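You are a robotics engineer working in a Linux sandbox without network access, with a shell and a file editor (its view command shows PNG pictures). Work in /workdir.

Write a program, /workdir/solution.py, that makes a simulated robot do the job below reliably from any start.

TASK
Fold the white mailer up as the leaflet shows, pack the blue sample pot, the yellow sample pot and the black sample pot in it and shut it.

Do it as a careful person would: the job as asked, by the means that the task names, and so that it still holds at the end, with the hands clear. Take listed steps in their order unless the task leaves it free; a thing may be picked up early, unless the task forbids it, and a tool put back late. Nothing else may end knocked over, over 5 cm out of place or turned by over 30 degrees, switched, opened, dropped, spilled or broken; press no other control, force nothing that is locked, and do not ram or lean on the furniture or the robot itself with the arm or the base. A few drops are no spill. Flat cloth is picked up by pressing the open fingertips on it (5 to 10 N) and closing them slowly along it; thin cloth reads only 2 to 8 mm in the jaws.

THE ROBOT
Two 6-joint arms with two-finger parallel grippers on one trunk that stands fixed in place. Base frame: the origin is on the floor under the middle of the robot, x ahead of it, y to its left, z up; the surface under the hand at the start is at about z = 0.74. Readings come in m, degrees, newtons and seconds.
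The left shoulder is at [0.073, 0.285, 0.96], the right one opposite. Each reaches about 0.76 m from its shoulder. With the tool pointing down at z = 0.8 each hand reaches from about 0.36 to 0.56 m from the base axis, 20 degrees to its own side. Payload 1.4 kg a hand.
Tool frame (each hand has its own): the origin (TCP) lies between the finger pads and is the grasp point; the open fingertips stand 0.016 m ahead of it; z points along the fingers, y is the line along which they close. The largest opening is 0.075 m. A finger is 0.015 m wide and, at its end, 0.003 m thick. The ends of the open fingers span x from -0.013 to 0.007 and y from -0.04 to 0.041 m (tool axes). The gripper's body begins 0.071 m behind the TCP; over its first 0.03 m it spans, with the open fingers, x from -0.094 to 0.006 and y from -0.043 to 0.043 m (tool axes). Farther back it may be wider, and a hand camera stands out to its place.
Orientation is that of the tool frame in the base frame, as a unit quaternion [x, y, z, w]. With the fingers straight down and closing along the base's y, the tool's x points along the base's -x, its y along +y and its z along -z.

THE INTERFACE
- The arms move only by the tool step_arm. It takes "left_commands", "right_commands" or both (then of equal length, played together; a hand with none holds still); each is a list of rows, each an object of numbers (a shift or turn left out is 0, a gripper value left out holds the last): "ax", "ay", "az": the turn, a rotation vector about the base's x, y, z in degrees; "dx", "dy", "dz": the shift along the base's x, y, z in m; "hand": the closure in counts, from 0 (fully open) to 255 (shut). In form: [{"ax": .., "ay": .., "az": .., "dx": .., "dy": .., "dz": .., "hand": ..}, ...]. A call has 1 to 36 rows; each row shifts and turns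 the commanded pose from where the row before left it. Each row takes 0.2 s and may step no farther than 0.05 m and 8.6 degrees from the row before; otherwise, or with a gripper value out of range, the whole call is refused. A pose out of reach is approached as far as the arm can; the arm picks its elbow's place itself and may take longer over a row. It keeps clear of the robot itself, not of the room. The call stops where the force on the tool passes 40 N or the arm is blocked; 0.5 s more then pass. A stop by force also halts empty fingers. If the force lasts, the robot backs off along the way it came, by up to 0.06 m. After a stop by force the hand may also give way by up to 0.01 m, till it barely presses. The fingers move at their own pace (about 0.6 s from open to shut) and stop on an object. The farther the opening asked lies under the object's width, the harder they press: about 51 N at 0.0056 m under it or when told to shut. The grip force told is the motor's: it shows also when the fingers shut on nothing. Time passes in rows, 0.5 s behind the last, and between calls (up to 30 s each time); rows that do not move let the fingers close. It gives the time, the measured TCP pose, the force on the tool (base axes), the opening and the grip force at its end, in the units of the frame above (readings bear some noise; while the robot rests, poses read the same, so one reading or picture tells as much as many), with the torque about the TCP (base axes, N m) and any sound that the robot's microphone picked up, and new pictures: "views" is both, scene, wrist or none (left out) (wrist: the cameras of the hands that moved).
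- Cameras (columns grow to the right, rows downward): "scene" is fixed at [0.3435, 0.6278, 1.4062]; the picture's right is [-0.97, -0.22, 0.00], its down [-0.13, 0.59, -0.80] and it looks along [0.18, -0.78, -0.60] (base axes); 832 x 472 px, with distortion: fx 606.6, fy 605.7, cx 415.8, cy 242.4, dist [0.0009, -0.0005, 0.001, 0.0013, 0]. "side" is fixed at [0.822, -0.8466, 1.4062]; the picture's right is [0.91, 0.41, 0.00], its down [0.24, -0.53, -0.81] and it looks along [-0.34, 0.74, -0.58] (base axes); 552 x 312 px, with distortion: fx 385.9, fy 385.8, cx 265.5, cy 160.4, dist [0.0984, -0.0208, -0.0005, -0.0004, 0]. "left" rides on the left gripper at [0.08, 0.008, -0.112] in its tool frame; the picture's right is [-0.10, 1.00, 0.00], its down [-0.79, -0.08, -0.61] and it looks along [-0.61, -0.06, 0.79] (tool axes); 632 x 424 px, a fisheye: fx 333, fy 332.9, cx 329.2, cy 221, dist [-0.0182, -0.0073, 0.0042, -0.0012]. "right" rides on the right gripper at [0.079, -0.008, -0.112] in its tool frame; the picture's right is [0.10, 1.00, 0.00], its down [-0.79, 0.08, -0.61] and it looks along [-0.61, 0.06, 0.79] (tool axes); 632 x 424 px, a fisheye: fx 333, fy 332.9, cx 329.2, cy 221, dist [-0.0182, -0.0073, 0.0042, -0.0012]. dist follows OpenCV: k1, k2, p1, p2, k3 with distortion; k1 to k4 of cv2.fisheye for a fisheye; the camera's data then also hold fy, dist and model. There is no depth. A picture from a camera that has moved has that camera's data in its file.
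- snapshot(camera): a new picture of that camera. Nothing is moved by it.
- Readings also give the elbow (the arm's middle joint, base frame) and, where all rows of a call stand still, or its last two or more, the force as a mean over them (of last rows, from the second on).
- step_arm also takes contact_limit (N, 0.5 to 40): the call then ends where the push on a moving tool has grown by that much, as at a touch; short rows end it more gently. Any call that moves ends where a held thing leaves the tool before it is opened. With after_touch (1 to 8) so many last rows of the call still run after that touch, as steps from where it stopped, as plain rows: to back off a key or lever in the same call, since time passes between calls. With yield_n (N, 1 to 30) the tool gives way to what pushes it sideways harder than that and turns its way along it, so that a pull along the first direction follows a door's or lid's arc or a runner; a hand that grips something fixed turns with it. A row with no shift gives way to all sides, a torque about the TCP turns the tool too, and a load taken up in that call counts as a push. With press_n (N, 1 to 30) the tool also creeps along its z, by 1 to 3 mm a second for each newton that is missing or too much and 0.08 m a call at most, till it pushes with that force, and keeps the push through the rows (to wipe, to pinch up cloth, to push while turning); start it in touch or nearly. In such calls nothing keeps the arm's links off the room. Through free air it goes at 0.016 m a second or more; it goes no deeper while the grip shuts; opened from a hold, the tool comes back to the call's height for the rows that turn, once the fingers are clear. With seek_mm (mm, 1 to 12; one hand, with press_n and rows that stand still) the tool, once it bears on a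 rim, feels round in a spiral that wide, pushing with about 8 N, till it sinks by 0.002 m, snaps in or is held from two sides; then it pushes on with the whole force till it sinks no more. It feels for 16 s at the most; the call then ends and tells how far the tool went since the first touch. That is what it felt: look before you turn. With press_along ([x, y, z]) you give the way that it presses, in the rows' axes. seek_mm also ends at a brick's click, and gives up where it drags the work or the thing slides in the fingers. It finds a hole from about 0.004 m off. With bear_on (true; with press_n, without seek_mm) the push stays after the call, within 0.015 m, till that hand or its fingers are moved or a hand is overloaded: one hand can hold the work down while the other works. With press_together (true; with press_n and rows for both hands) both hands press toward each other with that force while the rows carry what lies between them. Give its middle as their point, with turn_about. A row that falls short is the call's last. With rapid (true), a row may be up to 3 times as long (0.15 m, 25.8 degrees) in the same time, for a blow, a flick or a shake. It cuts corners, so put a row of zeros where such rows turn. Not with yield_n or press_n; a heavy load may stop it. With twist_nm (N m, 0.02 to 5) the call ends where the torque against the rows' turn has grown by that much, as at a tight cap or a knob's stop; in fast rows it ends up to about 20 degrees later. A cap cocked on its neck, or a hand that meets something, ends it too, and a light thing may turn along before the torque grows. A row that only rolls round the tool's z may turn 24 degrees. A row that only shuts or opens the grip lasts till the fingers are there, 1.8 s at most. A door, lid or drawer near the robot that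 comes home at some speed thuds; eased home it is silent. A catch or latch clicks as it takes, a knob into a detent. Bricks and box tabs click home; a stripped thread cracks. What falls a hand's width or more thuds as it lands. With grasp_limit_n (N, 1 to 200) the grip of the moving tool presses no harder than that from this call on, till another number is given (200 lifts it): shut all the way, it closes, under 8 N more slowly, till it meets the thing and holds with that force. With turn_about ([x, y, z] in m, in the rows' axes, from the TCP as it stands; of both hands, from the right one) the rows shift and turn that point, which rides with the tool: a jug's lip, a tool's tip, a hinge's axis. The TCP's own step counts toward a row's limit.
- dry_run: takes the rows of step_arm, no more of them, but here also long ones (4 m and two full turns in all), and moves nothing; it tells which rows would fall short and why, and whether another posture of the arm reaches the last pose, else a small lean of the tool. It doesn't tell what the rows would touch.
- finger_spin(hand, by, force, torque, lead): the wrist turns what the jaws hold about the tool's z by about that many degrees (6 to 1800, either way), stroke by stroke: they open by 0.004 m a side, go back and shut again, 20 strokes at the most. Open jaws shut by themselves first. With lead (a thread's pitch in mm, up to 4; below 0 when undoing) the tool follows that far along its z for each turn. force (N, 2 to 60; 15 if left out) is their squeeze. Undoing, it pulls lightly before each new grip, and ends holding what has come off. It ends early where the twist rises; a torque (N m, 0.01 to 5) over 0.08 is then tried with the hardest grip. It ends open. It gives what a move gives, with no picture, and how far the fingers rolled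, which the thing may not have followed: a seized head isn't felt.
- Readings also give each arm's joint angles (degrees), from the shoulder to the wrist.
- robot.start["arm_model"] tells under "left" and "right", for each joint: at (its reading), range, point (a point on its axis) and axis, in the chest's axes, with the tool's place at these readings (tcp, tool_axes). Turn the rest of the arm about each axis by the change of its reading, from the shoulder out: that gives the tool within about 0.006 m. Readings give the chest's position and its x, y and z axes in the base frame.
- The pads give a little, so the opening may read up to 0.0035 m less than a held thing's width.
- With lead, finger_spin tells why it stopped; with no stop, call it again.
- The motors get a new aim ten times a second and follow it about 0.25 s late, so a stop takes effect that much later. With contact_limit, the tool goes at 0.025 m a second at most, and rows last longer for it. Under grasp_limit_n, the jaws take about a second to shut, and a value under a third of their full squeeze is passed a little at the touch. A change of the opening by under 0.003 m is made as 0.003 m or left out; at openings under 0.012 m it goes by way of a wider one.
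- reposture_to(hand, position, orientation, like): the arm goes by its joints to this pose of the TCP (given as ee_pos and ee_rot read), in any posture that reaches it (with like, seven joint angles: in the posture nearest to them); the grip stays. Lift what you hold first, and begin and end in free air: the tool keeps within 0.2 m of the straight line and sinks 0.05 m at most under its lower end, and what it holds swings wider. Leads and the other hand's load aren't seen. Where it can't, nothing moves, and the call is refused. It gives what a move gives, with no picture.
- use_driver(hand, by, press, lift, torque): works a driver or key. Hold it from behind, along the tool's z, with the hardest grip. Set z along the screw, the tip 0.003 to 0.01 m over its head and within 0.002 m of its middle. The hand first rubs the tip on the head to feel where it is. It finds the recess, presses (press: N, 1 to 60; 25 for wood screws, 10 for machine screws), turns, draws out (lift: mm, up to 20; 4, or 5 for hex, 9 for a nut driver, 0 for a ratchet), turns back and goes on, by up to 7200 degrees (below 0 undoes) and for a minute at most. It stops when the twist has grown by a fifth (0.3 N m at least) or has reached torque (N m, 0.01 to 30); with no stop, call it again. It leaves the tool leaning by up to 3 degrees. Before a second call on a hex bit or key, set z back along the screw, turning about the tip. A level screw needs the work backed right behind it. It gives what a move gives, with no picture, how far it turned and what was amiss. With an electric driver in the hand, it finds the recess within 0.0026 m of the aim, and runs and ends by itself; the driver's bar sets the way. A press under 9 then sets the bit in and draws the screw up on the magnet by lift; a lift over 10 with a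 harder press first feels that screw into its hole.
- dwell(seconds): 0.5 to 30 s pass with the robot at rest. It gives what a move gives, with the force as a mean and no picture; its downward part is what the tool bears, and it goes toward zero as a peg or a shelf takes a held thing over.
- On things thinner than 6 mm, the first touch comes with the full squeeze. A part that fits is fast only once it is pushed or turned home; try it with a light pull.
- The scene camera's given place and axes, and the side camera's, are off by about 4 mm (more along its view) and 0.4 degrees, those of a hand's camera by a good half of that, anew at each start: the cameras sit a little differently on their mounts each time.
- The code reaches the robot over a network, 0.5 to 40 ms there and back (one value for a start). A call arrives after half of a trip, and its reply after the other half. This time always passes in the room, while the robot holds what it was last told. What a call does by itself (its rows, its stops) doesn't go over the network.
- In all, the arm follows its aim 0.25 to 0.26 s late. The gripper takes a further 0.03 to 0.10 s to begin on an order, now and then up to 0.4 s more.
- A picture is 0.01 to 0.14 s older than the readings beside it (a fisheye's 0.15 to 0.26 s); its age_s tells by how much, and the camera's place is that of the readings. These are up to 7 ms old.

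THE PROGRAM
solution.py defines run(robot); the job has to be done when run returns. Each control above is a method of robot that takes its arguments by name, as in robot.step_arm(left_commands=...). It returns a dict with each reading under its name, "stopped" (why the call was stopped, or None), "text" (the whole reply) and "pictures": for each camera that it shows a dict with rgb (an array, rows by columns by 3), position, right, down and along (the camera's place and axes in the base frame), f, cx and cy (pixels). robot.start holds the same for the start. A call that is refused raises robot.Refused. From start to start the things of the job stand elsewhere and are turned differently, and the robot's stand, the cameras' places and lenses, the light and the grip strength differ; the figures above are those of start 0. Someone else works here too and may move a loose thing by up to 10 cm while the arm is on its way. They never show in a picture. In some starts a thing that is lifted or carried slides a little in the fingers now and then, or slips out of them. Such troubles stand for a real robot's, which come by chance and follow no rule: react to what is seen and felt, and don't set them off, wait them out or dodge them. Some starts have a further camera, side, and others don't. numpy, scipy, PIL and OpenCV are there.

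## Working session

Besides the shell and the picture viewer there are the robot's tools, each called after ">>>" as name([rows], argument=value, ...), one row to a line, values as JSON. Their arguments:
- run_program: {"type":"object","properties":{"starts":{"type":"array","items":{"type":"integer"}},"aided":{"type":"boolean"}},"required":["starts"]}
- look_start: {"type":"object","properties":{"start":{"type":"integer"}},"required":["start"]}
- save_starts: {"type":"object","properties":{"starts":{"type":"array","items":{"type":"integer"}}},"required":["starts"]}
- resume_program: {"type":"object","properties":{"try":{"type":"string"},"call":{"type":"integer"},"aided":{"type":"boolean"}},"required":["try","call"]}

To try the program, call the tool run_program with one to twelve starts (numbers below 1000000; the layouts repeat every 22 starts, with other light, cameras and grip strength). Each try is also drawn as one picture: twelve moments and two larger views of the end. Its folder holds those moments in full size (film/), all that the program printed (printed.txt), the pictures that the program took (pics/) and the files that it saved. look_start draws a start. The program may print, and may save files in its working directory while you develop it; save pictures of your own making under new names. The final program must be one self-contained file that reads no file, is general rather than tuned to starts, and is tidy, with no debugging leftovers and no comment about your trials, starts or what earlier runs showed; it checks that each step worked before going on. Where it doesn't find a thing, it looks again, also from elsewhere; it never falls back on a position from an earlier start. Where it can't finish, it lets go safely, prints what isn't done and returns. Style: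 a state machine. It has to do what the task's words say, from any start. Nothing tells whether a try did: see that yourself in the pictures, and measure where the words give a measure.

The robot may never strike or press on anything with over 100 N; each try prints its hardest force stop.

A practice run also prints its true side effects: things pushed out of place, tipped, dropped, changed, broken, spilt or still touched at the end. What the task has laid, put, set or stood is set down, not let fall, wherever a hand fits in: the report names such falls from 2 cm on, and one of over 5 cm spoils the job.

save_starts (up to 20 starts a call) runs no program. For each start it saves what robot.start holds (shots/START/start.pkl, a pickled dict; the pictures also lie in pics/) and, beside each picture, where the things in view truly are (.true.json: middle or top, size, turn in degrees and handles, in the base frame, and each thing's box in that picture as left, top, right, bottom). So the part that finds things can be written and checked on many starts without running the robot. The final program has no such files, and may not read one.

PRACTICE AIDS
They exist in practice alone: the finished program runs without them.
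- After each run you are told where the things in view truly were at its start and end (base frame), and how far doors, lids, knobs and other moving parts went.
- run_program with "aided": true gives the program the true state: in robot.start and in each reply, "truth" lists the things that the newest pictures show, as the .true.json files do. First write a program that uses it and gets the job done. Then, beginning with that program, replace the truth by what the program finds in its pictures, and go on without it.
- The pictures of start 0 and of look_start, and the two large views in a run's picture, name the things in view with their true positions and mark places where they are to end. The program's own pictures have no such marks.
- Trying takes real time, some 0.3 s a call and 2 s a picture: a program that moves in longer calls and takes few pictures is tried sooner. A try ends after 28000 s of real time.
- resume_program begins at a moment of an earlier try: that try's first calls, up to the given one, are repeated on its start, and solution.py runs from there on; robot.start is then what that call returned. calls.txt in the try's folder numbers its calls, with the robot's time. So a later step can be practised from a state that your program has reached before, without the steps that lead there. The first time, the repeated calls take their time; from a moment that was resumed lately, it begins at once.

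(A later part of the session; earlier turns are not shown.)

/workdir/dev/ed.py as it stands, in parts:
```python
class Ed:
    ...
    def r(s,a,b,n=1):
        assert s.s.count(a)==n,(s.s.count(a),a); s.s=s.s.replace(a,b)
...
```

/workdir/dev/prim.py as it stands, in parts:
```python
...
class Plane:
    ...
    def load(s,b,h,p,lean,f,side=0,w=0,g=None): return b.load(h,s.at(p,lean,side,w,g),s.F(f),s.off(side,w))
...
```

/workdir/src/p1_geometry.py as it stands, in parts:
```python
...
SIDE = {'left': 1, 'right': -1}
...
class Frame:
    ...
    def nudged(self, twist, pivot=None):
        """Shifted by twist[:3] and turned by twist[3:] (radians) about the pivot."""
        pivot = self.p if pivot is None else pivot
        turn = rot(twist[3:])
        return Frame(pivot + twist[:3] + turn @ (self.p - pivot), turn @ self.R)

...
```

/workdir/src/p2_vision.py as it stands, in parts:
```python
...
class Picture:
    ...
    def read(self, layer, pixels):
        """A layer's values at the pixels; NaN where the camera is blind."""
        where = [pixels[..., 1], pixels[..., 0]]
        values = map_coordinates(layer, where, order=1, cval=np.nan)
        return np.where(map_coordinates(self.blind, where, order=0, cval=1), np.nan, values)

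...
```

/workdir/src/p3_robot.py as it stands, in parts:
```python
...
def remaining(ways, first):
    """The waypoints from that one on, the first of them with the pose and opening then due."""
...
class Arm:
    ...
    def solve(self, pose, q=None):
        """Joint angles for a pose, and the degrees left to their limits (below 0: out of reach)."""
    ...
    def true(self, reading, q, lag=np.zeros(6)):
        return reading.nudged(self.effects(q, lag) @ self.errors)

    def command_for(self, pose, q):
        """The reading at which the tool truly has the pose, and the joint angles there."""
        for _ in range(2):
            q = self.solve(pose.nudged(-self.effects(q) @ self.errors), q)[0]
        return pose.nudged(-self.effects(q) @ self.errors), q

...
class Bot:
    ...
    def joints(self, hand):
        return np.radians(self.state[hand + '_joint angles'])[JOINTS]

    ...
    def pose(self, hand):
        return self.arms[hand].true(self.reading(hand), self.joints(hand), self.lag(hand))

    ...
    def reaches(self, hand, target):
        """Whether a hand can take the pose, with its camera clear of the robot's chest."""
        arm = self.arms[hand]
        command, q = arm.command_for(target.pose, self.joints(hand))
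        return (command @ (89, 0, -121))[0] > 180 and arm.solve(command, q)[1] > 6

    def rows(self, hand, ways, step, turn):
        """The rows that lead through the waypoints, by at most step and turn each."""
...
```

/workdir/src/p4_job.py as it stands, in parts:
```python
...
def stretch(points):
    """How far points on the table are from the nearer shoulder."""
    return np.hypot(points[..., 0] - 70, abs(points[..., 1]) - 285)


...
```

```bash
cd /workdir; cat src/p1_geometry.py; cat dev/st.py; cat dev/ov.sh
```

```text
"""Folds a flat mailer, packs three sample pots in it and shuts it.

Lengths are in mm, angles in degrees and forces in N. The mailer's frame lies in the middle of
its base, with x toward the lid, y to the left and z up from the table.
"""
import re
from collections import Counter, namedtuple

import cv2
import numpy as np
from scipy.linalg import block_diag
from scipy.ndimage import gaussian_filter, map_coordinates
from scipy.spatial.transform import Rotation

HANDS = ('left', 'right')
SIDE = {'left': 1, 'right': -1}
OTHER = {'left': 'right', 'right': 'left'}
POTS = ('blue', 'yellow', 'black')
TABLE = 740.0
TIP = np.array([-1.5, 0.0, 17.0])  # the fingertips, in the tool's frame
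OPEN = 75.0
POT_HEIGHT = 24.0


class Stuck(Exception):
    """The job can't go on."""


# ---------------------------------------------------------------- geometry

def rot(vector):
    """The matrix of a rotation vector in radians."""
    return cv2.Rodrigues(np.asarray(vector, float))[0]


def rotvec(matrix):
    return Rotation.from_matrix(matrix).as_rotvec()


def rx(angle):
    return rot([np.radians(angle), 0, 0])


def ry(angle):
    return rot([0, np.radians(angle), 0])


def rz(angle):
    return rot([0, 0, np.radians(angle)])


def polar(angle, radius=1.0):
    return radius * np.array([np.cos(np.radians(angle)), np.sin(np.radians(angle))])


def wrap(angle):
    return (angle + 180) % 360 - 180


def unit(vectors):
    return vectors / (np.linalg.norm(vectors, axis=-1, keepdims=True) + 1e-12)


def tool(heading, pitch=0, roll=0):
    """Fingers down, then swung toward the heading by pitch and to the left of it by roll."""
    return rz(heading) @ rx(roll) @ ry(-pitch) @ np.diag([-1.0, 1.0, -1.0])


class Frame:
    """A place p and axes R; frame @ other composes frames or maps points."""

    def __init__(self, p=(0, 0, 0), R=np.eye(3)):
        self.p = np.array(p, float)
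        self.R = R

    def __matmul__(self, other):
        if isinstance(other, Frame):
            return Frame(self @ other.p, self.R @ other.R)
        return np.asarray(other, float) @ self.R.T + self.p

    def inv(self):
        return Frame(-self.R.T @ self.p, self.R.T)

    @property
    def yaw(self):
        return np.degrees(np.arctan2(-self.R[0, 1], self.R[1, 1]))

    def nudged(self, twist, pivot=None):
        """Shifted by twist[:3] and turned by twist[3:] (radians) about the pivot."""
        pivot = self.p if pivot is None else pivot
        turn = rot(twist[3:])
        return Frame(pivot + twist[:3] + turn @ (self.p - pivot), turn @ self.R)

    def twist_to(self, other):
        return np.r_[other.p - self.p, rotvec(other.R @ self.R.T)]

    def toward(self, other, share, pivot=(0, 0, 0)):
        """Part of the way to another frame, with the local point pivot going straight."""
        start = self @ pivot
        twist = np.r_[other @ pivot - start, rotvec(other.R @ self.R.T)]
        return self.nudged(share * twist, start)


def on_table(x, y, yaw):
    return Frame((x, y, TABLE), rz(yaw))


WORLD = on_table(0, 0, 0)


# ---------------------------------------------------------------- the mailer

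Panel = namedtuple('Panel', 'parent pivot axis outline normals')
# Along outlines: how wide the card's cut side looks, and whether the face is turned from the light.
Edges = namedtuple('Edges', 'points normals tangents cuts shaded panels')
CARD = 3.0


def make_panels():
    """The flat blank: each panel with its hinge and its counter-clockwise outline."""
    panels = {}

    def add(name, parent, pivot, axis, outline):
        outline = cv2.convexHull(np.array(outline, np.float32))[:, 0].astype(float)
        normals = unit(np.roll(outline, -1, 0) - outline) @ [[0, -1], [1, 0]]
        panels[name] = Panel(parent, np.r_[pivot, CARD / 2], np.r_[axis, 0.0], outline, normals)

    def mirrored(points, sx, sy):
        return [(sx * x, sy * y) for x, y in points]

    def rectangle(x0, x1, y0, y1):
        return [(x0, y0), (x1, y0), (x1, y1), (x0, y1)]

    tuck = [(244, 76.7), (280, 76.7), (289, 75), (296, 70), (300, 63), (300.7, 56)]
    ear = [(64.8, 90), (122.6, 90), (120.4, 122), (107.7, 146), (68.5, 146), (64.8, 142)]
    wing = [(127, 82), (237.5, 82), (218.7, 134.6), (178, 134.6), (150, 117), (140, 108),
            (134, 100), (129, 90)]
    inner = [(-59.2, 163.1), (59.2, 163.1), (56.3, 223), (-56.3, 223)]
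    add('base', None, (0, 0), (0, 0), rectangle(-61.5, 61.5, -93.2, 93.2))
    add('front wall', 'base', (-61.5, 0), (0, 1), rectangle(-124.3, -61.5, -90, 90))
    add('back wall', 'base', (61.5, 0), (0, -1), rectangle(61.5, 124.5, -90, 90))
    add('lid', 'back wall', (124.5, 0), (0, -1), rectangle(124.5, 244, -82, 82))
    add('tuck flap', 'lid', (244, 0), (0, -1), tuck + mirrored(tuck, 1, -1))
    for side, m in SIDE.items():
        add(side + ' front ear', 'front wall', (0, 90 * m), (m, 0), mirrored(ear, -1, m))
        add(side + ' back ear', 'back wall', (0, 90 * m), (m, 0), mirrored(ear, 1, m))
        add(side + ' wing', 'lid', (0, 82 * m), (m, 0), mirrored(wing, 1, m))
        add(side + ' outer wall', 'base', (0, 93.2 * m), (m, 0),
            rectangle(-63, 63, 93.2 * m, 156.2 * m))
        add(side + ' wall top', side + ' outer wall', (0, 156.2 * m), (m, 0),
            rectangle(-59.2, 59.2, 156.2 * m, 163.1 * m))
        add(side + ' inner wall', side + ' wall top', (0, 163.1 * m), (m, 0),
            mirrored(inner, 1, m))
    return panels


PANELS = make_panels()
HINGES = list(PANELS)[1:]
OUTLINE = np.vstack([np.c_[p.outline, np.zeros(len(p.outline))] for p in PANELS.values()])


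def within(panel, points, margin=0.0):
    """Which points of the flat blank lie on the panel, grown by the margin."""
    reach = (panel.outline * panel.normals).sum(1) + margin
    return (points[..., :2] @ panel.normals.T <= reach).all(-1)


def chain(name):
    """The hinges between a panel and the base."""
    return [] if name == 'base' else [name] + chain(PANELS[name].parent)


def outline_samples(name, spacing=5.0):
    """Points round a panel, their outward normals, and the panel across each (or '')."""
    panel = PANELS[name]
    points, normals = [], []
    for a, b, normal in zip(panel.outline, np.roll(panel.outline, -1, 0), panel.normals):
        count = int(np.linalg.norm(b - a) / spacing)
        for i in range(count):
            points.append(np.r_[a + (b - a) * (i + 0.5) / count, CARD / 2])
            normals.append(np.r_[normal, 0])
    points, normals = np.array(points), np.array(normals)
    across = np.full(len(points), '', object)
    for other in PANELS:
        if other != name:
            across[within(PANELS[other], points + 0.5 * normals)] = other
    return points, normals, across


SAMPLES = {name: outline_samples(name) for name in PANELS}
CARRIES = np.array([[hinge in chain(name) for hinge in HINGES] for name in PANELS])


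class Mailer:
    """Where the mailer's base lies and how far each hinge is folded."""

    def __init__(self, pose, angles=None):
        self.pose = pose
        self.angles = dict.fromkeys(HINGES, 0.0) | (angles or {})

    def changed(self, pose=None, angles=None):
        return Mailer(pose or self.pose, self.angles | (angles or {}))

    def frames(self):
        """For each panel, the map from the flat blank to the room."""
        frames = {'base': self.pose}
        for name in HINGES:
            panel = PANELS[name]
            turn = rot(panel.axis * np.radians(self.angles[name]))
            frames[name] = frames[panel.parent] @ Frame(panel.pivot - turn @ panel.pivot, turn)
        return frames

    def hides(self, points, eye):
        """Which points the card hides from the eye."""
        hidden = np.zeros(len(points), bool)
        distance = np.linalg.norm(points - eye, axis=1)
        for name, frame in self.frames().items():
            inverse = frame.inv()
            a, b = inverse @ points, inverse @ eye
            share = (CARD / 2 - a[:, 2]) / (b[2] - a[:, 2] + 1e-9)
            crosses = (share * distance > 4) & (share < 1) & (abs(a[:, 2] - CARD / 2) > 1.6)
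            hidden |= crosses & within(PANELS[name], a + share[:, None] * (b - a), 1.5)
        return hidden

    def edges(self, eye, below='base'):
        """The outlines that an eye sees, of a panel and those that hang on it."""
        frames = self.frames()
        facing = {name: unit(eye - frame @ SAMPLES[name][0].mean(0)) @ frame.R[:, 2]
                  for name, frame in frames.items()}
        parts = []
        for number, (name, frame) in enumerate(frames.items()):
            covered = name.endswith('ear') and self.angles[name.split()[0] + ' inner wall'] > 60
            if covered or below not in chain(name) + ['base']:
                continue
            points, normals, across = SAMPLES[name]
            rim = np.isin(across, [other for other in PANELS if facing[other] * facing[name] < 0])
            keep = ((across == '') | rim) & (abs(facing[name]) > 0.12)
            face = np.sign(facing[name]) * frame.R[:, 2]
            normals = normals @ frame.R.T
            tangents = np.cross(frame.R[:, 2], normals)
            out = unit(np.cross(tangents, eye - frame @ points))
            out *= np.sign((out * normals).sum(1))[:, None]
            points = frame @ points + np.where(rim[:, None], out, face) * CARD / 2
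            cuts = ~rim * np.maximum(-CARD * out @ face, 0)
            flags = np.tile([face[2] < 0.8, number], (len(points), 1))
            parts.append(np.c_[points, out, tangents, cuts, flags][keep])
        parts = np.vstack(parts)
        parts = parts[~self.hides(parts[:, :3], eye)]
        return Edges(*np.split(parts[:, :9], 3, 1), parts[:, 9], *parts[:, 10:].T.astype(int))
import sys,pickle,glob,numpy as np
exec(''.join(open(f).read() for f in sorted(glob.glob('/workdir/src/p*.py'))))
np.set_printoptions(precision=1,suppress=True,linewidth=200)
def fat(o):
    if type(o) is dict and '__c' in o: x=object.__new__(globals()[o['__c']]); x.__dict__.update(fat(o['d'])); return x
    if type(o) is dict: return {k:fat(v) for k,v in o.items()}
    if type(o) in(list,tuple): return type(o)(map(fat,o))
    return o
def rundir(r):
    n,_,s=r.partition('/'); return sorted(glob.glob(f'/workdir/runs/{int(n):03d}_start{s or "*"}'))[-1]
def jobs(r):
    S=pickle.load(open(rundir(r)+'/states.pkl','rb')); out={}
    for n,v in S.items():
        j=object.__new__(Job); j.__dict__.update(fat(pickle.loads(v))[0]); out[n]=j
    return out
#!/bin/bash
# ov.sh run : setbacks, oracles and ends
for d in $(ls -dv /workdir/runs/$(printf %03d $1)_start*); do echo "== ${d##*_}"; awk '/^#[0-9]+ t=/{n=$1} /^ +#[0-9]+/{n=$1} /^[a-z_]+: |^STUCK|^DONE|ORACLE|MISFIT|Traceback|Error/{print n, substr($0,1,110)} /SHORT/{i=index($0,"SHORT"); print n, substr($0,i-12,130)}' $d/log.txt | awk '{k=$0; sub(/^[^ ]+ /,"",k); if(k==p){c++} else {if(c) print "    x" c+1; c=0; print}; p=k} END{if(c) print "    x" c+1}'; done
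```

```bash
cd /workdir; cat dev/lg.sh; dev/lg.sh 92/53 84 112 170 | cut -c1-190 | head -70; cat > /tmp/a.py <<'E'
exec(open('/workdir/dev/st.py').read())
import json
for s in range(22):
    T=json.load(open(glob.glob(f'/workdir/shots/{s}/pics/*scene.true.json')[0]))
    T=T if isinstance(T,list) else T.get('things',T)
    out=[]
    for t in T:
        if 'pot' in t.get('name',''):
            p=1000*np.array(t.get('middle') or t.get('top')); out.append(f"{t['name'][:6]} {p[0]:.0f},{p[1]:.0f} s{stretch(p):.0f}")
    print(s,out)
E
python3 /tmp/a.py
```

```text
#!/bin/bash
# lg.sh run/start from to
d=$(ls -d /workdir/runs/$(printf %03d ${1%/*})_start${1#*/} | tail -1)
awk -v a=$2 -v b=$3 '{ if (match($0,/#[0-9]+/) && RSTART<6) n=substr($0,RSTART+1,RLENGTH-1)+0; if (n>=a && n<=b) print }' $d/log.txt | cut -c1-${4:-190}
   #84 l(446 272 48) o(-21 15 0.0) e(1 -1 2) F(-5 1 1) w41.6
   #85 l(446 272 8) o(-21 15 -0.1) e(1 -0 3) F(6 -3 -2) w41.6
   #86 l(446 272 84) o(-21 15 -0.1) e(-0 -0 -2) F(7 -3 0) w74.6
#86 t=126 real=139 == clear_pots right
   #87 l(161 294 191) o(27 12 -0.5) e(3 -3 1) F(2 -1 1) w74.6 r(-125 -142 190) o(-93 12 -0.1) e(1 -3 -0) F(-0 0 0) w74.6
   #91 l(265 311 191) o(-28 28 0.3) e(1 -2 1) F(3 -1 2) w74.6 r(-95 -241 191) o(-38 28 -0.3) e(0 -0 1) F(-1 1 1) w74.6
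  #94 pots far 690.0 blue(589 390)err(7 -8) yellow(573 -259)err(-2 1) black(537 -377)err(-2 0)
   #95 r(57 -259 65) o(-30 13 -0.2) e(-4 1 -8) F(9 -6 1) w74.6
   #97 r(20 -238 79) o(-30 17 -0.2) e(2 -3 5) F(-8 3 -1) w74.6
   #99 r(93 -276 78) o(-30 24 -0.2) e(-0 -1 5) F(3 -2 1) w74.6
   #101 r(50 -255 70) o(-30 15 -0.2) e(1 -2 -4) F(-1 0 -1) w74.6
   #103 r(79 -270 43) o(-30 14 -0.3) e(-4 2 37) F(-3 2 0) w74.6 ! right hand SHORT: row 2 (row 2: the arm can't take that pose from this posture; short by 0.004 m and 0.0
  #104 anchor right 
   #105 r(70 -265 -4) o(-30 11 -0.4) e(-12 6 -8) F(2 -1 -0) w74.6 ! stopped in row 4 (right hand): the arm was blocked; the commanded pose
clear_pots: stopped in row 4 (right hand): the arm was blocked; the commanded pose is now the measured one
   #106 l(241 322 240) o(-28 28 0.2) e(1 -2 -3) F(1 -0 0) w74.6
   #107 l(241 322 240) o(-28 28 0.2) e(0 -1 -0) F(-1 0 0) w74.6
   #108 l(214 380 162) o(-33 15 0.0) e(1 -2 2) F(1 -1 2) w74.6
   #109 r(86 -273 86) o(-30 20 -0.3) e(10 -6 7) F(-4 2 -1) w74.6
   #110 r(91 -279 132) o(-30 22 0.1) e(6 -5 6) F(-2 1 2) w74.6
   #111 r(-169 -225 164) o(-33 20 -0.5) e(8 -3 1) F(-3 4 -3) w74.6 ! stopped in row 7 (right hand): the arm was blocked; the commanded pose
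   #112 r(-190 -209 209) o(-33 17 -0.1) e(-3 5 -9) F(-1 1 -1) w74.6 ! stopped in row 4 (right hand): the arm was blocked; the commanded pose
#112 t=153 real=171 == clear_pots rightTraceback (most recent call last):
  File "/tmp/a.py", line 9, in <module>
    p=1000*np.array(t.get('middle') or t.get('top')); out.append(f"{t['name'][:6]} {p[0]:.0f},{p[1]:.0f} s{stretch(p):.0f}")
      ~~~~^~~~~~~~~~~~~~~~~~~~~~~~~~~~~~~~~~~~~~~~~~
TypeError: unsupported operand type(s) for *: 'int' and 'NoneType'
```

```bash
cd /workdir; head -c 700 shots/0/pics/*scene.true.json; echo; grep -h -m1 ' pots far' runs/092_start*/log.txt | cut -c1-170
```

```text
{"time_s": 0.0, "things": [{"name": "white mailer", "centre": [0.417, -0.103, 0.741], "size": [0.186, 0.123, 0.003], "yaw": 61.0, "tilt": 0, "foot_top_z": [0.74, 0.743], "box": [401, 261, 532, 355]}, {"name": "blue sample pot", "centre": [0.444, 0.148, 0.752], "size": [0.043, 0.043, 0.024], "yaw": -98.0, "tilt": 0, "foot_top_z": [0.74, 0.764], "box": [402, 404, 435, 442]}, {"name": "white mailer inside", "top": [0.414, -0.101, 0.743], "size": [0.142, 0.096], "yaw": 61.0}, {"name": "yellow sample pot", "centre": [0.41, -0.456, 0.752], "size": [0.043, 0.043, 0.024], "yaw": -54.0, "tilt": 0, "foot_top_z": [0.74, 0.764], "box": [488, 176, 507, 196]}, {"name": "black sample pot", "centre": [0.498
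  #83 pots far 750.0 blue(448 145)err(2 -0) yellow(413 -459)err(-1 0) black(498 -324)err(-3 -1)
  #79 pots far 790.0 blue(554 377)err(1 -3) yellow(560 -127)err(-3 -0) black(468 -185)err(-3 1)
  #91 pots far 710.0 blue(565 296)err(3 -3) yellow(476 -153)err(0 3) black(587 -93)err(-5 -0)
  #79 pots far 735.0 blue(451 287)err(-2 -1) yellow(309 -281)err(4 2) black(525 -210)err(11 9)
  #79 pots far 825.0 blue(574 367)err(-0 -2) yellow(452 -354)err(0 2) black(515 -262)err(3 4)
  #79 pots far 750.0 blue(621 353)err(-3 0) yellow(575 -87)err(-3 11) black(451 -162)err(0 -1)
  #87 pots far 665.0 blue(330 290)err(11 -2) yellow(412 -271)err(-1 3) black(348 -352)err(1 3)
  #95 pots far 750.0 blue(515 454)err(-1 -2) yellow(502 -147)err(3 4) black(655 -232)err(-5 2)
  #83 pots far 785.0 blue(398 360)err(1 -1) yellow(664 -260)err(-2 3) black(457 -202)err(-1 2)
  #79 pots far 690.0 blue(366 309)err(3 -1) yellow(573 -261)err(-2 -0) black(539 -376)err(-1 1)
  #91 pots far 735.0 blue(261 447)err(1 -1) yellow(445 -218)err(1 -0) black(594 -182)err(-6 -4)
  #91 pots far 745.0 blue(450 255)err(1 0) yellow(649 -393)err(-2 5) black(435 -392)err(-4 2)
```

```bash
cd /workdir; ls runs/092_start61 | head -20; cat dev/pb.py | head -50; grep -l 'other arm' runs/0[6-9]*/log.txt; for d in runs/092_start*; do n=$(grep -n -m1 '== roll_side' $d/log.txt | cut -d: -f1); echo -n "${d##*_} "; sed -n "$n,+12p" $d/log.txt | grep -m1 'look' | cut -c1-110; done
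```

```text
calls.txt
film
film.png
log.txt
pics
printed.txt
shots2.pkl
solution.py
states.pkl
def _rs(s):
    b=s.bot; s.look({'right outer wall':(20,90)}); box=s.box
    print('aim',box.inv()@b.aim('left')@TIP,_o(box.inv()@b.aim('left')),'pose',box.inv()@b.pose('left')@TIP,_o(box.inv()@b.pose('left')))
    for h in HANDS: print(h,b.reading(h).twist_to(b.pose(h))*[1,1,1,57,57,57])
    def cmd(h,W,n=None):
        a=b.arms[h]; q=b.joints(h); return a.command_for(a.loaded(W,q),q)[0]
    def row(a,c):
        t=a.twist_to(c); return dict(zip(('dx','dy','dz','ax','ay','az'),np.r_[t[:3]/1000,np.degrees(t[3:])].tolist()))
    for name,W in [('now',None)]+[(f'h{hd} p{p} r{r} f{f}',way(box,(40,86,30),tool(hd,p,r),push=(0,0,-f))) for hd,p,r,f in ((0,43,0,10),(0,43,0,0),(-8,43,0,10),(-15,43,0,10),(0,43,-8,10),(0,35,0,10),(0,50,0,10))]:
      out=[]
      for z,pitch,press,hd in ((18,20,0,0),(8,20,16,0),(8,13,16,0),(60,20,0,0),(110,20,0,0),(18,20,0,8)):
        L=b.commands['left']; Lc=L if W is None else cmd('left',W)
        R=[b.commands['right']]+[cmd('right',way(box,(-24,y,z),tool(hd,pitch),push=(0,0,-press))) for y in [-170]+list(range(-140,-9,5))]
        rr=[row(R[0],R[0])]+[row(u,v) for u,v in zip(R,R[1:])]; ll=[row(L,Lc)]+[row(L,L)]*(len(rr)-1)
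        t=b.robot.dry_run(left_commands=ll,right_commands=rr)['text']
        m=re.search(r'row (\d+)[^;]*other arm',t)
        if name=='now' and z==18 and hd==0: print(t[:600])
        out.append((-140+5*(int(m[1])-3)) if m else t[:60])
      print(name,out)
    raise KeyboardInterrupt
Job.roll_side=_rs
runs/085_start10/log.txt
runs/092_start61/log.txt
runs/097_start61/log.txt
start44   #308 look (391 8 -6) moved(-1 8 -6) sup 0.81 err[0.9 0.5 0.1] row 44/44
start45   #314 look (388 8 -7) moved(-4 8 -7) sup 0.81 err[ 4.1  1.5 -0.1] lbe 90/98 row 45/44
start46   #429 look (389 11 -5) moved(-3 11 -5) sup 0.75 err[ 0.7 -0.9 -0.3] lbe 92/97 row 43/42
start47   #327 look (389 -11 5) moved(-3 -11 5) sup 0.81 err[ 1.2 -0.4 -0.1] low 46/44
start48   #327 look (399 -4 2) moved(7 -4 2) sup 0.71 err[ 1.3 -1.4  0. ] low 43/42
start49   #347 look (394 -5 2) moved(2 -5 2) sup 0.71 err[ 3.1 -2.5  0.2] low 45/44
start50   #377 look (381 9 -10) moved(-11 9 -10) sup 0.70 err[-0.6 -0.1 -0.4] lbe 89/100 row 44/43
start51   #353 look (386 -11 6) moved(-6 -11 6) sup 0.71 err[-0.2 -0.   0.1] low 44/44
start52   #362 look (389 11 -5) moved(-3 11 -5) sup 0.80 err[ 1.1 -2.4 -0.1] lbe 90/97 row 42/44
start53 start61   #379 look (388 13 -8) moved(-4 13 -8) sup 0.75 err[0.8 2.4 0.1] lbe 93/100 row 42/43
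start62   #348 look (391 -10 6) moved(-1 -10 6) sup 0.71 err[ 0.7 -1.3  0.7] low 42/42sed: -e expression #1, char 1: unknown command: ','
```

```bash
cd /workdir; grep -n '== ' runs/085_start10/log.txt | tail -22 | cut -c1-70; grep 'other arm' runs/085_start10/log.txt | cut -c1-260 | head -8; cat dev/hooks.py 2>/dev/null | head -120; ls dev
```

```text
282:#332 t=567 real=732 == shift_mailer right
286:#335 t=573 real=741 == raise_back_wall left
298:#347 t=597 real=772 == roll_side left
307:#356 t=615 real=803 == latch_side left
331:#378 t=657 real=870 == latch_side left
332:#378 t=657 real=870 == roll_side left
333:#378 t=657 real=870 == raise_back_wall left
341:#386 t=672 real=889 == roll_side left
349:#394 t=689 real=915 == latch_side left
377:#420 t=728 real=972 == latch_side left
378:#420 t=728 real=972 == roll_side left
379:#420 t=728 real=972 == raise_back_wall left
387:#428 t=741 real=987 == roll_side left
398:#442 t=766 real=1032 == latch_side left
428:#469 t=800 real=1083 == latch_side left
429:#469 t=800 real=1083 == roll_side left
430:#469 t=800 real=1083 == raise_back_wall left
437:#476 t=812 real=1099 == roll_side left
448:#488 t=831 real=1128 == latch_side left
480:#518 t=868 real=1176 == latch_side left
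481:#518 t=868 real=1176 == roll_side left
482:#518 t=868 real=1176 == raise_back_wall left
   #440 l(-28 99 35) o(-0 19 2.8) e(-0 12 34) F(-1 -0 -0) w40.0 ! left hand SHORT: row 1 (row 1: the arm would meet the other arm; short by 0.005 m and 1.0 degrees)
   #442 l(-31 98 34) o(-1 19 3.0) e(-6 10 15) F(0 1 0) w30.0 ! left hand SHORT: row 1 (row 1: the arm would meet the other arm; short by 0.004 m and 0.0 degrees)
   #445 l(-27 91 34) o(0 20 1.1) e(28 -36 52) F(-0 1 1) w2.6 ! left hand SHORT: row 2 (row 2: the arm would meet the other arm; short by 0.003 m and 0.0 degrees)
   #450 l(-23 91 31) o(-0 20 0.2) e(34 -40 57) F(-0 -1 4) w2.2 ! left hand SHORT: row 3 (row 3: the arm would meet the other arm; short by 0.004 m and 1.0 degrees)
   #455 l(-21 92 32) o(0 20 -0.0) e(39 -44 61) F(-0 -1 3) w2.2 ! left hand SHORT: row 3 (row 3: the arm would meet the other arm; short by 0.004 m and 1.0 degrees)
   #461 l(-13 96 56) o(1 21 1.2) e(31 -21 25) F(3 0 7) w0.0 ! left hand SHORT: row 12 (row 12: the arm would meet the other arm; short by 0.004 m and 1.0 degrees)
   #484 l(-27 93 60) o(0 19 1.4) e(2 -5 27) F(-1 3 1) w59.9 ! left hand SHORT: row 12 (row 12: the arm would meet the other arm; short by 0.006 m and 1.0 degrees) the left forearm leant on something, up to 5 N
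   #486 l(-25 93 59) o(0 19 1.1) e(3 7 59) F(-1 2 2) w40.0 ! left hand SHORT: row 3 (row 3: the arm would meet the other arm; short by 0.005 m and 0.0 degrees) the left forearm leant on something, up to 7 N


# ================= development hooks
import pickle as _pk, sys as _sys, time as _time, traceback as _tb
np.set_printoptions(precision=1,suppress=True,linewidth=200)
_ab=lambda k:''.join(w[0] for w in k.split()) if k!='left wing' and k!='right wing' else k[0]+'W'
_f=lambda v:'('+' '.join(f'{x:.0f}' for x in v)+')'
def _o(P):
    "heading, pitch, roll as in tool()"
    R=P.R@np.diag([-1.,1,-1]); return '({:.0f} {:.0f} {:.1f})'.format(*(Rotation.from_matrix(R).as_euler('ZXY',degrees=True)[[0,2,1]]*[1,-1,1]))
class _Spy:
    def __init__(s,robot,n=0): s.r=robot; s.n=n; s.start=robot.start; s.Refused=robot.Refused; s.T={}; s.t=0
    def __getattr__(s,k):
        def f(**kw):
            r=getattr(s.r,k)(**kw); s.n+=1; s.t=r.get("time_s") or s.t
            if k=='snapshot':
                for t in r.get('truth') or []: s.T[t['name'].replace('white mailer','').strip().replace('lid wing','wing')]=dict(t,n=s.n)
            return r
        return f
def _truth(spy,age=3):
    T=spy.T; 
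    if '' not in T: return None
    m=T['']; c=np.array(m['centre'][:2]); a0=np.radians(m['yaw']+90); z=0
    for k,v in {'back wall':(61.5,0),'front wall':(-61.5,0),'left outer wall':(0,93.2),'right outer wall':(0,-93.2)}.items():
        if k in T and T[k]['n']>=m['n']-1: z+=complex(*(np.array(T[k]['pivot'][:2])-c))*np.conj(complex(*v))
    a=a0+0.5*np.angle(z*np.exp(-1j*a0)) if z else a0
    return Mailer(on_table(*c*1000,np.degrees(a)),{k:T[k]['now'] for k in HINGES if k in T})
_D=dict(shots=[],states={},job=None,gauge=None)
def _w(f,name):
    def deco(g):
        old=getattr(f,name); setattr(f,name,lambda *a,**k:g(old,*a,**k))
    return deco
@_w(Bot,'picture')
def _(old,s,cam):
    p=old(s,cam); M=_truth(s.robot); j=_D['job']; _D['pics']=_D.get('pics',[])[-2:]+[p]
    _D['shots'].append(dict(n=s.robot.n,cam=cam,state=j.state,lens=dict(p.lens,rgb=cv2.imencode('.jpg',p.lens['rgb'],[1,96,cv2.IMWRITE_JPEG_SAMPLING_FACTOR,cv2.IMWRITE_JPEG_SAMPLING_FACTOR_444])[1]),pose=(p.pose.p,p.pose.R),pivot=p.pivot,spread=p.spread,obstacles=p.obstacles,true=M and (M.pose.p,M.pose.R,M.angles),model=j.mailer and (j.mailer.pose.p,j.mailer.pose.R,j.mailer.angles),holding=set(j.holding),pots={k:t['centre'] for k,t in s.robot.T.items() if k.endswith('pot') and 'centre' in t}))
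    return p
@_w(Bot,'send')
def _(old,s,rows,sq):
    old(s,rows,sq); j=_D['job']
    extra=[l[:(260 if 'reach' in l else 70)].replace('out of reach, approached as far as the arm can','SHORT') for l in s.state['text'].split('\n') if l and not l.startswith(('stops so far','time_s','left_','right_','chest','left joints','right joints'))]
    B=(j.box if j.mailer else WORLD)
    print(f'   #{s.robot.n}',*[f'{h[0]}{_f(B.inv()@s.pose(h)@TIP)} o{_o(B.inv()@s.pose(h))} e{_f(B.R.T@(s.reading(h).p-s.commands[h].p))} F{_f(B.R.T@s.state[h+"_ft_force"])} w{s.width(h):.1f}'+(f' g{s.state[h+"_finger_force"]:.0f}' if j.state=='latch_side' else '') for h in rows],*(['!']+extra if extra else []))
    if j.state in WATCH and not _D.get('in'):
        for c in WATCHCAM: _peek(j,{'hand':j.hand,'other':OTHER[j.hand]}.get(c,c))
        M=_truth(s.robot)
        if M: print('      true',_pose(M,j),s.robot.T['']['tilt'],*[f'{_ab(k)} {a:.0f}'+'?'*(s.robot.T.get(k,{'n':0})['n']<=s.robot.n-len(WATCHCAM)) for k,a in M.angles.items() if _ab(k) in KEYS or _ab(k) in [j.hand[0]+x[1:] for x in KEYS if x[0]=='h']])
def _peek(j,c):
    j.bot.picture(c)
def _pose(M,j):
    d=j.box.inv()@(_D['gauge'] or Frame())@M.pose; return np.r_[d.p[:2],d.yaw]
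@_w(Job,'look')
def _(old,s,*a,**k):
    e=s.mailer; _D['in']=1
    try: P=old(s,*a,**k)
    except Setback as x:
        if not ORACLE or 'not found' not in str(x): raise
        print('  ORACLE not found'); P=_D['pics'][-3:]
    finally: _D['in']=0
    M=_truth(s.bot.robot); d=e.pose.inv()@s.mailer.pose; m=s.mailer; _D['shots'][-1].update(fit=(m.pose.p,m.pose.R,m.angles),doubts=a[0] if a else None,gauge=_D['gauge'] and (_D['gauge'].p,_D['gauge'].R))
    o=f'  #{s.bot.robot.n} look {_f([*m.pose.p[:2],m.pose.yaw])} moved{_f([*d.p[:2],d.yaw])} sup {support(P,m)[0]:.2f}'
    ks=[h for h in HINGES if a and a[0] and h in a[0] or M and abs(M.angles[h]-m.angles[h])>5]
    if M: o+=f' err{_pose(M,s)}'
    print(o,' '.join(f'{_ab(h)} {m.angles[h]:.0f}'+(f'/{M.angles[h]:.0f}' if M else '') for h in ks))
    if M and _D['gauge']:
        bad={h:M.angles[h] for h in HINGES if abs(M.angles[h]-m.angles[h])>(5 if a and a[0] and h in a[0] else 12) and s.bot.robot.T.get(h,{'n':-9})['n']>=s.bot.robot.n-2}
        er=_pose(M,s); far=np.hypot(*er[:2])>5 or abs(er[2])>2.5
        show=[f'{_ab(h)} {m.angles[h]:.0f}/{a:.0f}' for h,a in bad.items() if not(h.endswith(('inner wall','wall top')) and a>60)]
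        if show or far: print('  ORACLE' if ORACLE else '  MISFIT',*show,f'pose{er}'*int(far))
        if (bad or far) and ORACLE: s.expect(bad,_D['gauge']@M.pose if far else None)
    return P
@_w(Job,'find_pots')
def _(old,s):
    old(s); T=s.bot.robot.T; G=_D['gauge'] or Frame()
    print(f'  #{s.bot.robot.n} pots far',s.table.far,*[f'{c}{_f(p)}'+(f'err{_f(p-(G@(np.array(T[c+" sample pot"]["centre"])*1000))[:2])}' if c+' sample pot' in T else '') for c,p in s.pots.items()])
@_w(Bot,'anchor')
def _(old,s,h):
    old(s,h); print(f'  #{s.robot.n} anchor',h,'refused'*(h in s.adrift))
@_w(Arm,'learn')
def _(old,s,H,c,r):
    old(s,H,c,r); _D.setdefault('cal',[]).append(f'{np.linalg.norm(c[:3]):.0f}/{np.degrees(np.linalg.norm(c[3:])):.1f}')
def _state(name):
    @_w(Job,name)
    def _(old,s):
        r=s.bot.robot; s.bot.robot=None; s.visits[s.state,s.hand]-=1; _D['states'][r.n]=_pk.dumps(_flat((s.__dict__,_D['gauge']))); s.bot.robot=r; s.visits[s.state,s.hand]+=1
        print(f'#{r.n} t={r.t:.0f} real={_time.time()-_D["t0"]:.0f} == {name} {s.hand}')
        if name in STOP: raise KeyboardInterrupt
        n=old(s)
        if name=='survey': _D['gauge']=None
        if name=='calibrate':
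            print('  cal',*_D.pop('cal',[])); M=_truth(r)
            if M: _D['gauge']=s.box@M.pose.inv(); print('  gauge',_f((s.box.p-M.pose.p)[:2]))
        return n
def _flat(o):
    if isinstance(o,(Frame,Mailer,Table,Bot,Arm)): return {'__c':type(o).__name__,'d':_flat(o.__dict__)}
    if type(o) is dict: return {k:_flat(v) for k,v in o.items() if k not in('pictures','truth')}
    if type(o) in(list,tuple): return type(o)(map(_flat,o))
    return o
def _fat(o):
    if type(o) is dict and '__c' in o: x=object.__new__(globals()[o['__c']]); x.__dict__.update(_fat(o['d'])); return x
    if type(o) is dict: return {k:_fat(v) for k,v in o.items()}
    if type(o) in(list,tuple): return type(o)(map(_fat,o))
    return o
_names=list(Job.__dict__); 
for _n in _names[_names.index('survey'):]:
    if callable(Job.__dict__[_n]) and not _n.startswith('_'): _state(_n)
def run(robot):
    so=_sys.stdout; _sys.stdout=open('log.txt','w',buffering=1); _D['t0']=_time.time()
    global RESUME
    if RESUME:
        def dist(r):
            q=_pk.loads(_pk.load(open(f'/workdir/runs/{r[0]}/states.pkl','rb'))[r[1]])[0]['bot']['d']['state']
            return sum(np.abs(np.subtract(q[k],robot.start[k])).sum() for k in ('left_joint angles','right_joint angles','time_s'))
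        RESUME=min(RESUME,key=dist); print('resume',RESUME,round(dist(RESUME),1))
    spy=_Spy(robot,RESUME[1] if RESUME else 0)
    if RESUME:
        st=_pk.load(open(f'/workdir/runs/{RESUME[0]}/states.pkl','rb')); _D['states']={k:v for k,v in st.items() if k<=RESUME[1]}
        d,_D['gauge']=_fat(_pk.loads(st[RESUME[1]])); job=object.__new__(Job); job.__dict__.update(d); job.bot.robot=spy; job.__dict__.setdefault('fast',set())
        if 'PATCH' in globals(): PATCH(job)
    else: job=Job(spy)
__pycache__
avg_004_start2.npy
avg_004_start2.png
avg_004_start24.npy
avg_004_start24.png
box.py
cal.py
cal2.py
cal3.py
cal4.py
dry.py
ed.py
fake.py
fake2.py
fit.py
geo.py
hooks.py
j.sh
leaf.png
lg.sh
lib.py
lib_old.py
m1.png
m2.png
mk.py
mont.py
mv.py
ov.sh
pa.py
pb.py
plan.py
plan2.py
plot.py
prim.py
reach.py
rect.png
rm.py
scan.py
shape.py
st.py
stiff.py
sv.py
t.py
t1.py
t2.py
t3.py
t4.py
tab.py
tl.py
tm.py
top.py
tv.py
tv2.py
tv3.py
v.py
```

```bash
cd /workdir; dev/lg.sh 92/61 376 404 250 | grep -v true; dev/lg.sh 85/10 432 443 250 | grep -v true
```

```text
   #376 l(48 84 31) o(0 43 0.0) e(45 -21 46) F(-4 1 16) w2.1
#376 t=622 real=864 == roll_side right
   #377 r(-87 -149 189) o(60 28 0.4) e(-2 -2 -1) F(-2 -1 -2) w75.0
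  #379 look (388 13 -8) moved(-4 13 -8) sup 0.75 err[0.8 2.4 0.1] lbe 93/100 row 42/43
   #380 r(-24 -179 65) o(0 21 40.4) e(-0 -1 2) F(0 -2 4) w0.0
   #381 r(-27 -74 97) o(0 20 29.8) e(-1 -4 -2) F(-2 -3 -1) w0.0
   #382 r(-28 -84 50) o(0 20 0.7) e(4 18 14) F(-0 1 5) w60.3
   #383 r(-27 -80 41) o(0 20 0.9) e(3 16 9) F(-3 -2 2) w44.4
   #384 r(-25 -74 24) o(0 20 2.0) e(4 11 24) F(1 0 3) w37.5 ! right hand SHORT: row 5 (row 5: the arm would meet the other arm; short by 0.004 m and 0.0 degrees)
  #385 anchor right 
   #386 r(-24 -77 17) o(0 20 0.9) e(0 10 0) F(-2 -0 3) w30.9 ! right hand SHORT: row 3 (row 3: the arm would meet the other arm; short by 0.005 m and 1.0 degrees)
  #387 anchor right 
   #388 r(-23 -83 18) o(-1 19 0.9) e(1 5 1) F(0 2 1) w17.4
#388 t=642 real=898 == latch_side right
   #389 r(-23 -83 18) o(-1 19 0.9) e(1 5 1) F(1 1 1) w17.4 g10
   #390 r(-25 -81 18) o(-1 20 1.2) e(24 27 50) F(-1 -3 6) w17.4 g8 ! right hand SHORT: row 4 (row 4: the arm would meet the other arm; short by 0.004 m and 1.0 degrees)
  #391 anchor right 
   #392 r(-25 -82 3) o(-1 14 -0.2) e(25 27 33) F(-2 -1 16) w16.5 g10
   #393 r(-25 -82 2) o(-1 14 0.1) e(1 1 -4) F(-0 -0 12) w16.5 g10 ! right hand SHORT: row 1 (row 1: the arm would meet the other arm; short by 0.011 m and 3.0 degrees)
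  #394 anchor right 
   #395 r(-28 -85 16) o(-1 19 -0.3) e(-3 -1 -11) F(1 0 -1) w13.8 g2 ! stopped in row 3 (right hand): the held thing left the tool; the comma
   #396 r(-29 -86 16) o(-1 19 -0.6) e(-4 -2 -11) F(0 1 -1) w13.5 g2 l(35 81 36) o(10 45 -2.1) e(55 -18 51) F(0 1 0) w2.1 g58 ! left hand SHORT: row 1 (row 1: the arm would meet the other arm; short by 0.024 m and 5.0 degrees) right hand SHORT: row 1 
  #396 anchor right refused
   #397 r(-28 -88 16) o(-1 19 -0.9) e(-3 -4 -12) F(-0 -1 1) w9.6 g10
  #397 anchor right refused
   #398 r(-29 -88 3) o(-2 13 -1.1) e(21 26 35) F(-6 -4 26) w8.7 g36
  #398 anchor right refused
   #399 r(-27 -87 6) o(-2 18 0.3) e(-2 1 -1) F(1 1 9) w8.7 g36 ! heard: click, click
  #399 anchor right refused
   #400 r(-28 -90 6) o(-1 18 -0.5) e(-2 2 -104) F(3 2 -2) w25.8 g0 ! right hand SHORT: row 3 (row 3: the arm would meet the other arm; short by 0.014 m and 0.0 degrees)
  #400 anchor right refused
   #401 r(14 -307 140) o(14 21 13.7) e(17 67 -20) F(-0 24 -8) w75.0 g2
  #402 anchor left 
   #403 l(-28 -42 128) o(-16 50 -21.7) e(2 -2 0) F(4 -2 -1) w29.7 g0
#403 t=667 real=936 == roll_side left
  #404 anchor right 
   #433 l(-106 182 228) o(-60 28 -0.3) e(-1 0 -2) F(0 -2 -0) w74.4
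  #436 look (382 -28 13) moved(-10 -28 13) sup 0.68 err[ 0.8  1.  -0.2] low 23/23 rbe 92/105
  ORACLE ['rbe'] 
   #437 l(-22 177 66) o(0 20 -40.8) e(2 -0 3) F(-0 2 3) w0.0
   #438 l(-26 71 100) o(-0 20 -31.0) e(-1 2 1) F(-2 4 -1) w0.0
   #439 l(-31 99 35) o(-0 19 2.7) e(-1 0 2) F(-1 1 1) w44.0
   #440 l(-28 99 35) o(-0 19 2.8) e(-0 12 34) F(-1 -0 -0) w40.0 ! left hand SHORT: row 1 (row 1: the arm would meet the other arm; short by 0.005 m and 1.0 degrees)
  #441 anchor left 
   #442 l(-31 98 34) o(-1 19 3.0) e(-6 10 15) F(0 1 0) w30.0 ! left hand SHORT: row 1 (row 1: the arm would meet the other arm; short by 0.004 m and 0.0 degrees)
#442 t=766 real=1032 == latch_side left
  #442 anchor left refused
   #443 l(-27 92 34) o(0 19 1.2) e(-3 4 16) F(0 1 0) w2.6
```

```bash
cd /workdir; grep -n 'reaches(' src/*.py; grep -n 'def search' -A32 src/p2_vision.py; cat > /tmp/e.py <<'E'
import sys; sys.path.insert(0,'dev'); from ed import Ed
with Ed('p3_robot') as e:
    e.r('''    def reaches(self, hand, target):
        """Whether a hand can take the pose, with its camera clear of the robot's chest."""
        arm = self.arms[hand]
        command, q = arm.command_for(target.pose, self.joints(hand))
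        return (command @ (89, 0, -121))[0] > 180 and arm.solve(command, q)[1] > 6
''','''    def elbow(self, hand, target):
        """The elbow's bend at a pose; 0 out of reach, or with the camera too near the chest."""
        arm = self.arms[hand]
        command, q = arm.command_for(target.pose, self.joints(hand))
        q, slack = arm.solve(command, q)
        return np.degrees(q[2]) if slack > 6 and (command @ (89, 0, -121))[0] > 180 else 0
''')
    e.r('''class Arm:
''','''def leaning_out(target, hand):
    """A waypoint with the wrist a little farther from the other arm."""
    if target.pose is None:
        return target
    twist = np.array([0, 0, 0, -0.1 * SIDE[hand], 0, 0])
    return target._replace(pose=target.pose.nudged(twist, target.pose @ target.lever_or_tip))


class Arm:
'''.replace('target.lever_or_tip','TIP'))
    e.r('''            # A flap that moves in the fingers ends the call too: go on from where it stopped.
            ways = {hand: remaining(ways[hand], path[row].way + (hand in self.adrift))
                    for hand, path in rows.items()} | (resting if stopped else {})
''','''            # A flap that moves in the fingers ends the call too: go on from where it stopped.
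            crowded = 'other arm' in self.state['text']
            for hand, path in rows.items():
                short = hand in self.adrift
                rest = remaining(ways[hand], path[row].way + (short and not crowded))
                resting[hand] = [leaning_out(part, hand) for part in rest] if short and crowded else rest
''')
E
sed -n '/    def both/,/kept from their way/p' src/p3_robot.py >/dev/null; cat dev/ed.py
```

```text
src/p3_robot.py:186:    def reaches(self, hand, target):
src/p4_job.py:250:                if stretch(place) < span(pitch) + 10 and self.bot.reaches(
166:def search(pictures, mailer, shift, turn, pitch):
167-    """The mailer moved to the best place on a grid of shifts and turns about its present one."""
168-    steps = np.arange(-(shift // pitch), shift // pitch + 1) * pitch
169-    shifts = np.array([(x, y, 0) for x in steps for y in steps])
170-    count = int(np.ceil(turn / (0.35 * pitch)))
171-    poses = [mailer.pose @ Frame(R=rz(angle)) for angle in np.linspace(-turn, turn, 2 * count + 1)]
172-    scores = np.zeros((len(poses), len(shifts)))
173-    for picture in pictures:
174-        for k, pose in enumerate(poses):
175-            points, normals = (a[::3] for a in mailer.changed(pose).edges(picture.pose.p)[:2])
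176-            inside, outside = (
177-                picture.read(picture.white, picture.project(shifts[:, None] + points + away))
178-                for away in (-0.6 * pitch * normals, 0.6 * pitch * normals))
179-            contrast = (inside - outside) / (0.3 + inside + outside)
180-            scores[k] += np.nansum(np.clip(contrast, -0.15, 0.15) - 0.03, 1)
181-    k, j = np.unravel_index(scores.argmax(), scores.shape)
182-    return mailer.changed(Frame(poses[k].p + shifts[j], poses[k].R))
183-
184-
185-def grid(x0, x1, y0, y1, pitch, height=0.0):
186-    x, y = np.meshgrid(np.arange(x0, x1, pitch), np.arange(y0, y1, pitch), indexing='ij')
187-    return np.dstack([x, y, np.full(x.shape, TABLE + height)])
188-
189-
190-def from_above(picture, points):
191-    """The colours at a grid of points, as red, green and blue layers; NaN where not in view."""
192-    pixels = picture.project(points)
193-    clear = picture.unblocked(points)
194-    return [np.where(clear, picture.read(picture.rgb[..., k], pixels), np.nan) for k in range(3)]
195-
196-
197-def ring_mean(layer, inner, outer, pitch):
198-    steps = np.arange(-(outer // pitch), outer // pitch + 1) * pitch
class Ed:
    def __init__(s,f='p4_job'): s.f=f'/workdir/src/{f}.py'; s.s=open(s.f).read()
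    def __enter__(s): return s
    def __exit__(s,t,*a):
        if t is None: open(s.f,'w').write(s.s)
    def r(s,a,b,n=1):
        assert s.s.count(a)==n,(s.s.count(a),a); s.s=s.s.replace(a,b)
    def span(s,name):
        import re
        m=re.search(rf'^( *)def {name}\(',s.s,re.M); i=m.start(); ind=len(m[1])
        e=re.search(rf'\n\n+ {{0,{ind}}}[^ \n]',s.s[i:]); return i,(i+e.start()+1 if e else len(s.s))
    def d(s,name,text):
        i,j=s.span(name); s.s=s.s[:i]+text.lstrip('\n')+s.s[j:] if text else s.s[:i]+s.s[j+1:]
    def before(s,name,text):
        i,j=s.span(name); s.s=s.s[:i]+text.lstrip('\n')+'\n'+s.s[i:]
    def between(s,a,b,text):
        assert s.s.count(a)==1,(s.s.count(a),a); i=s.s.index(a); j=s.s.index(b,i); s.s=s.s[:i]+text+s.s[j:]
```

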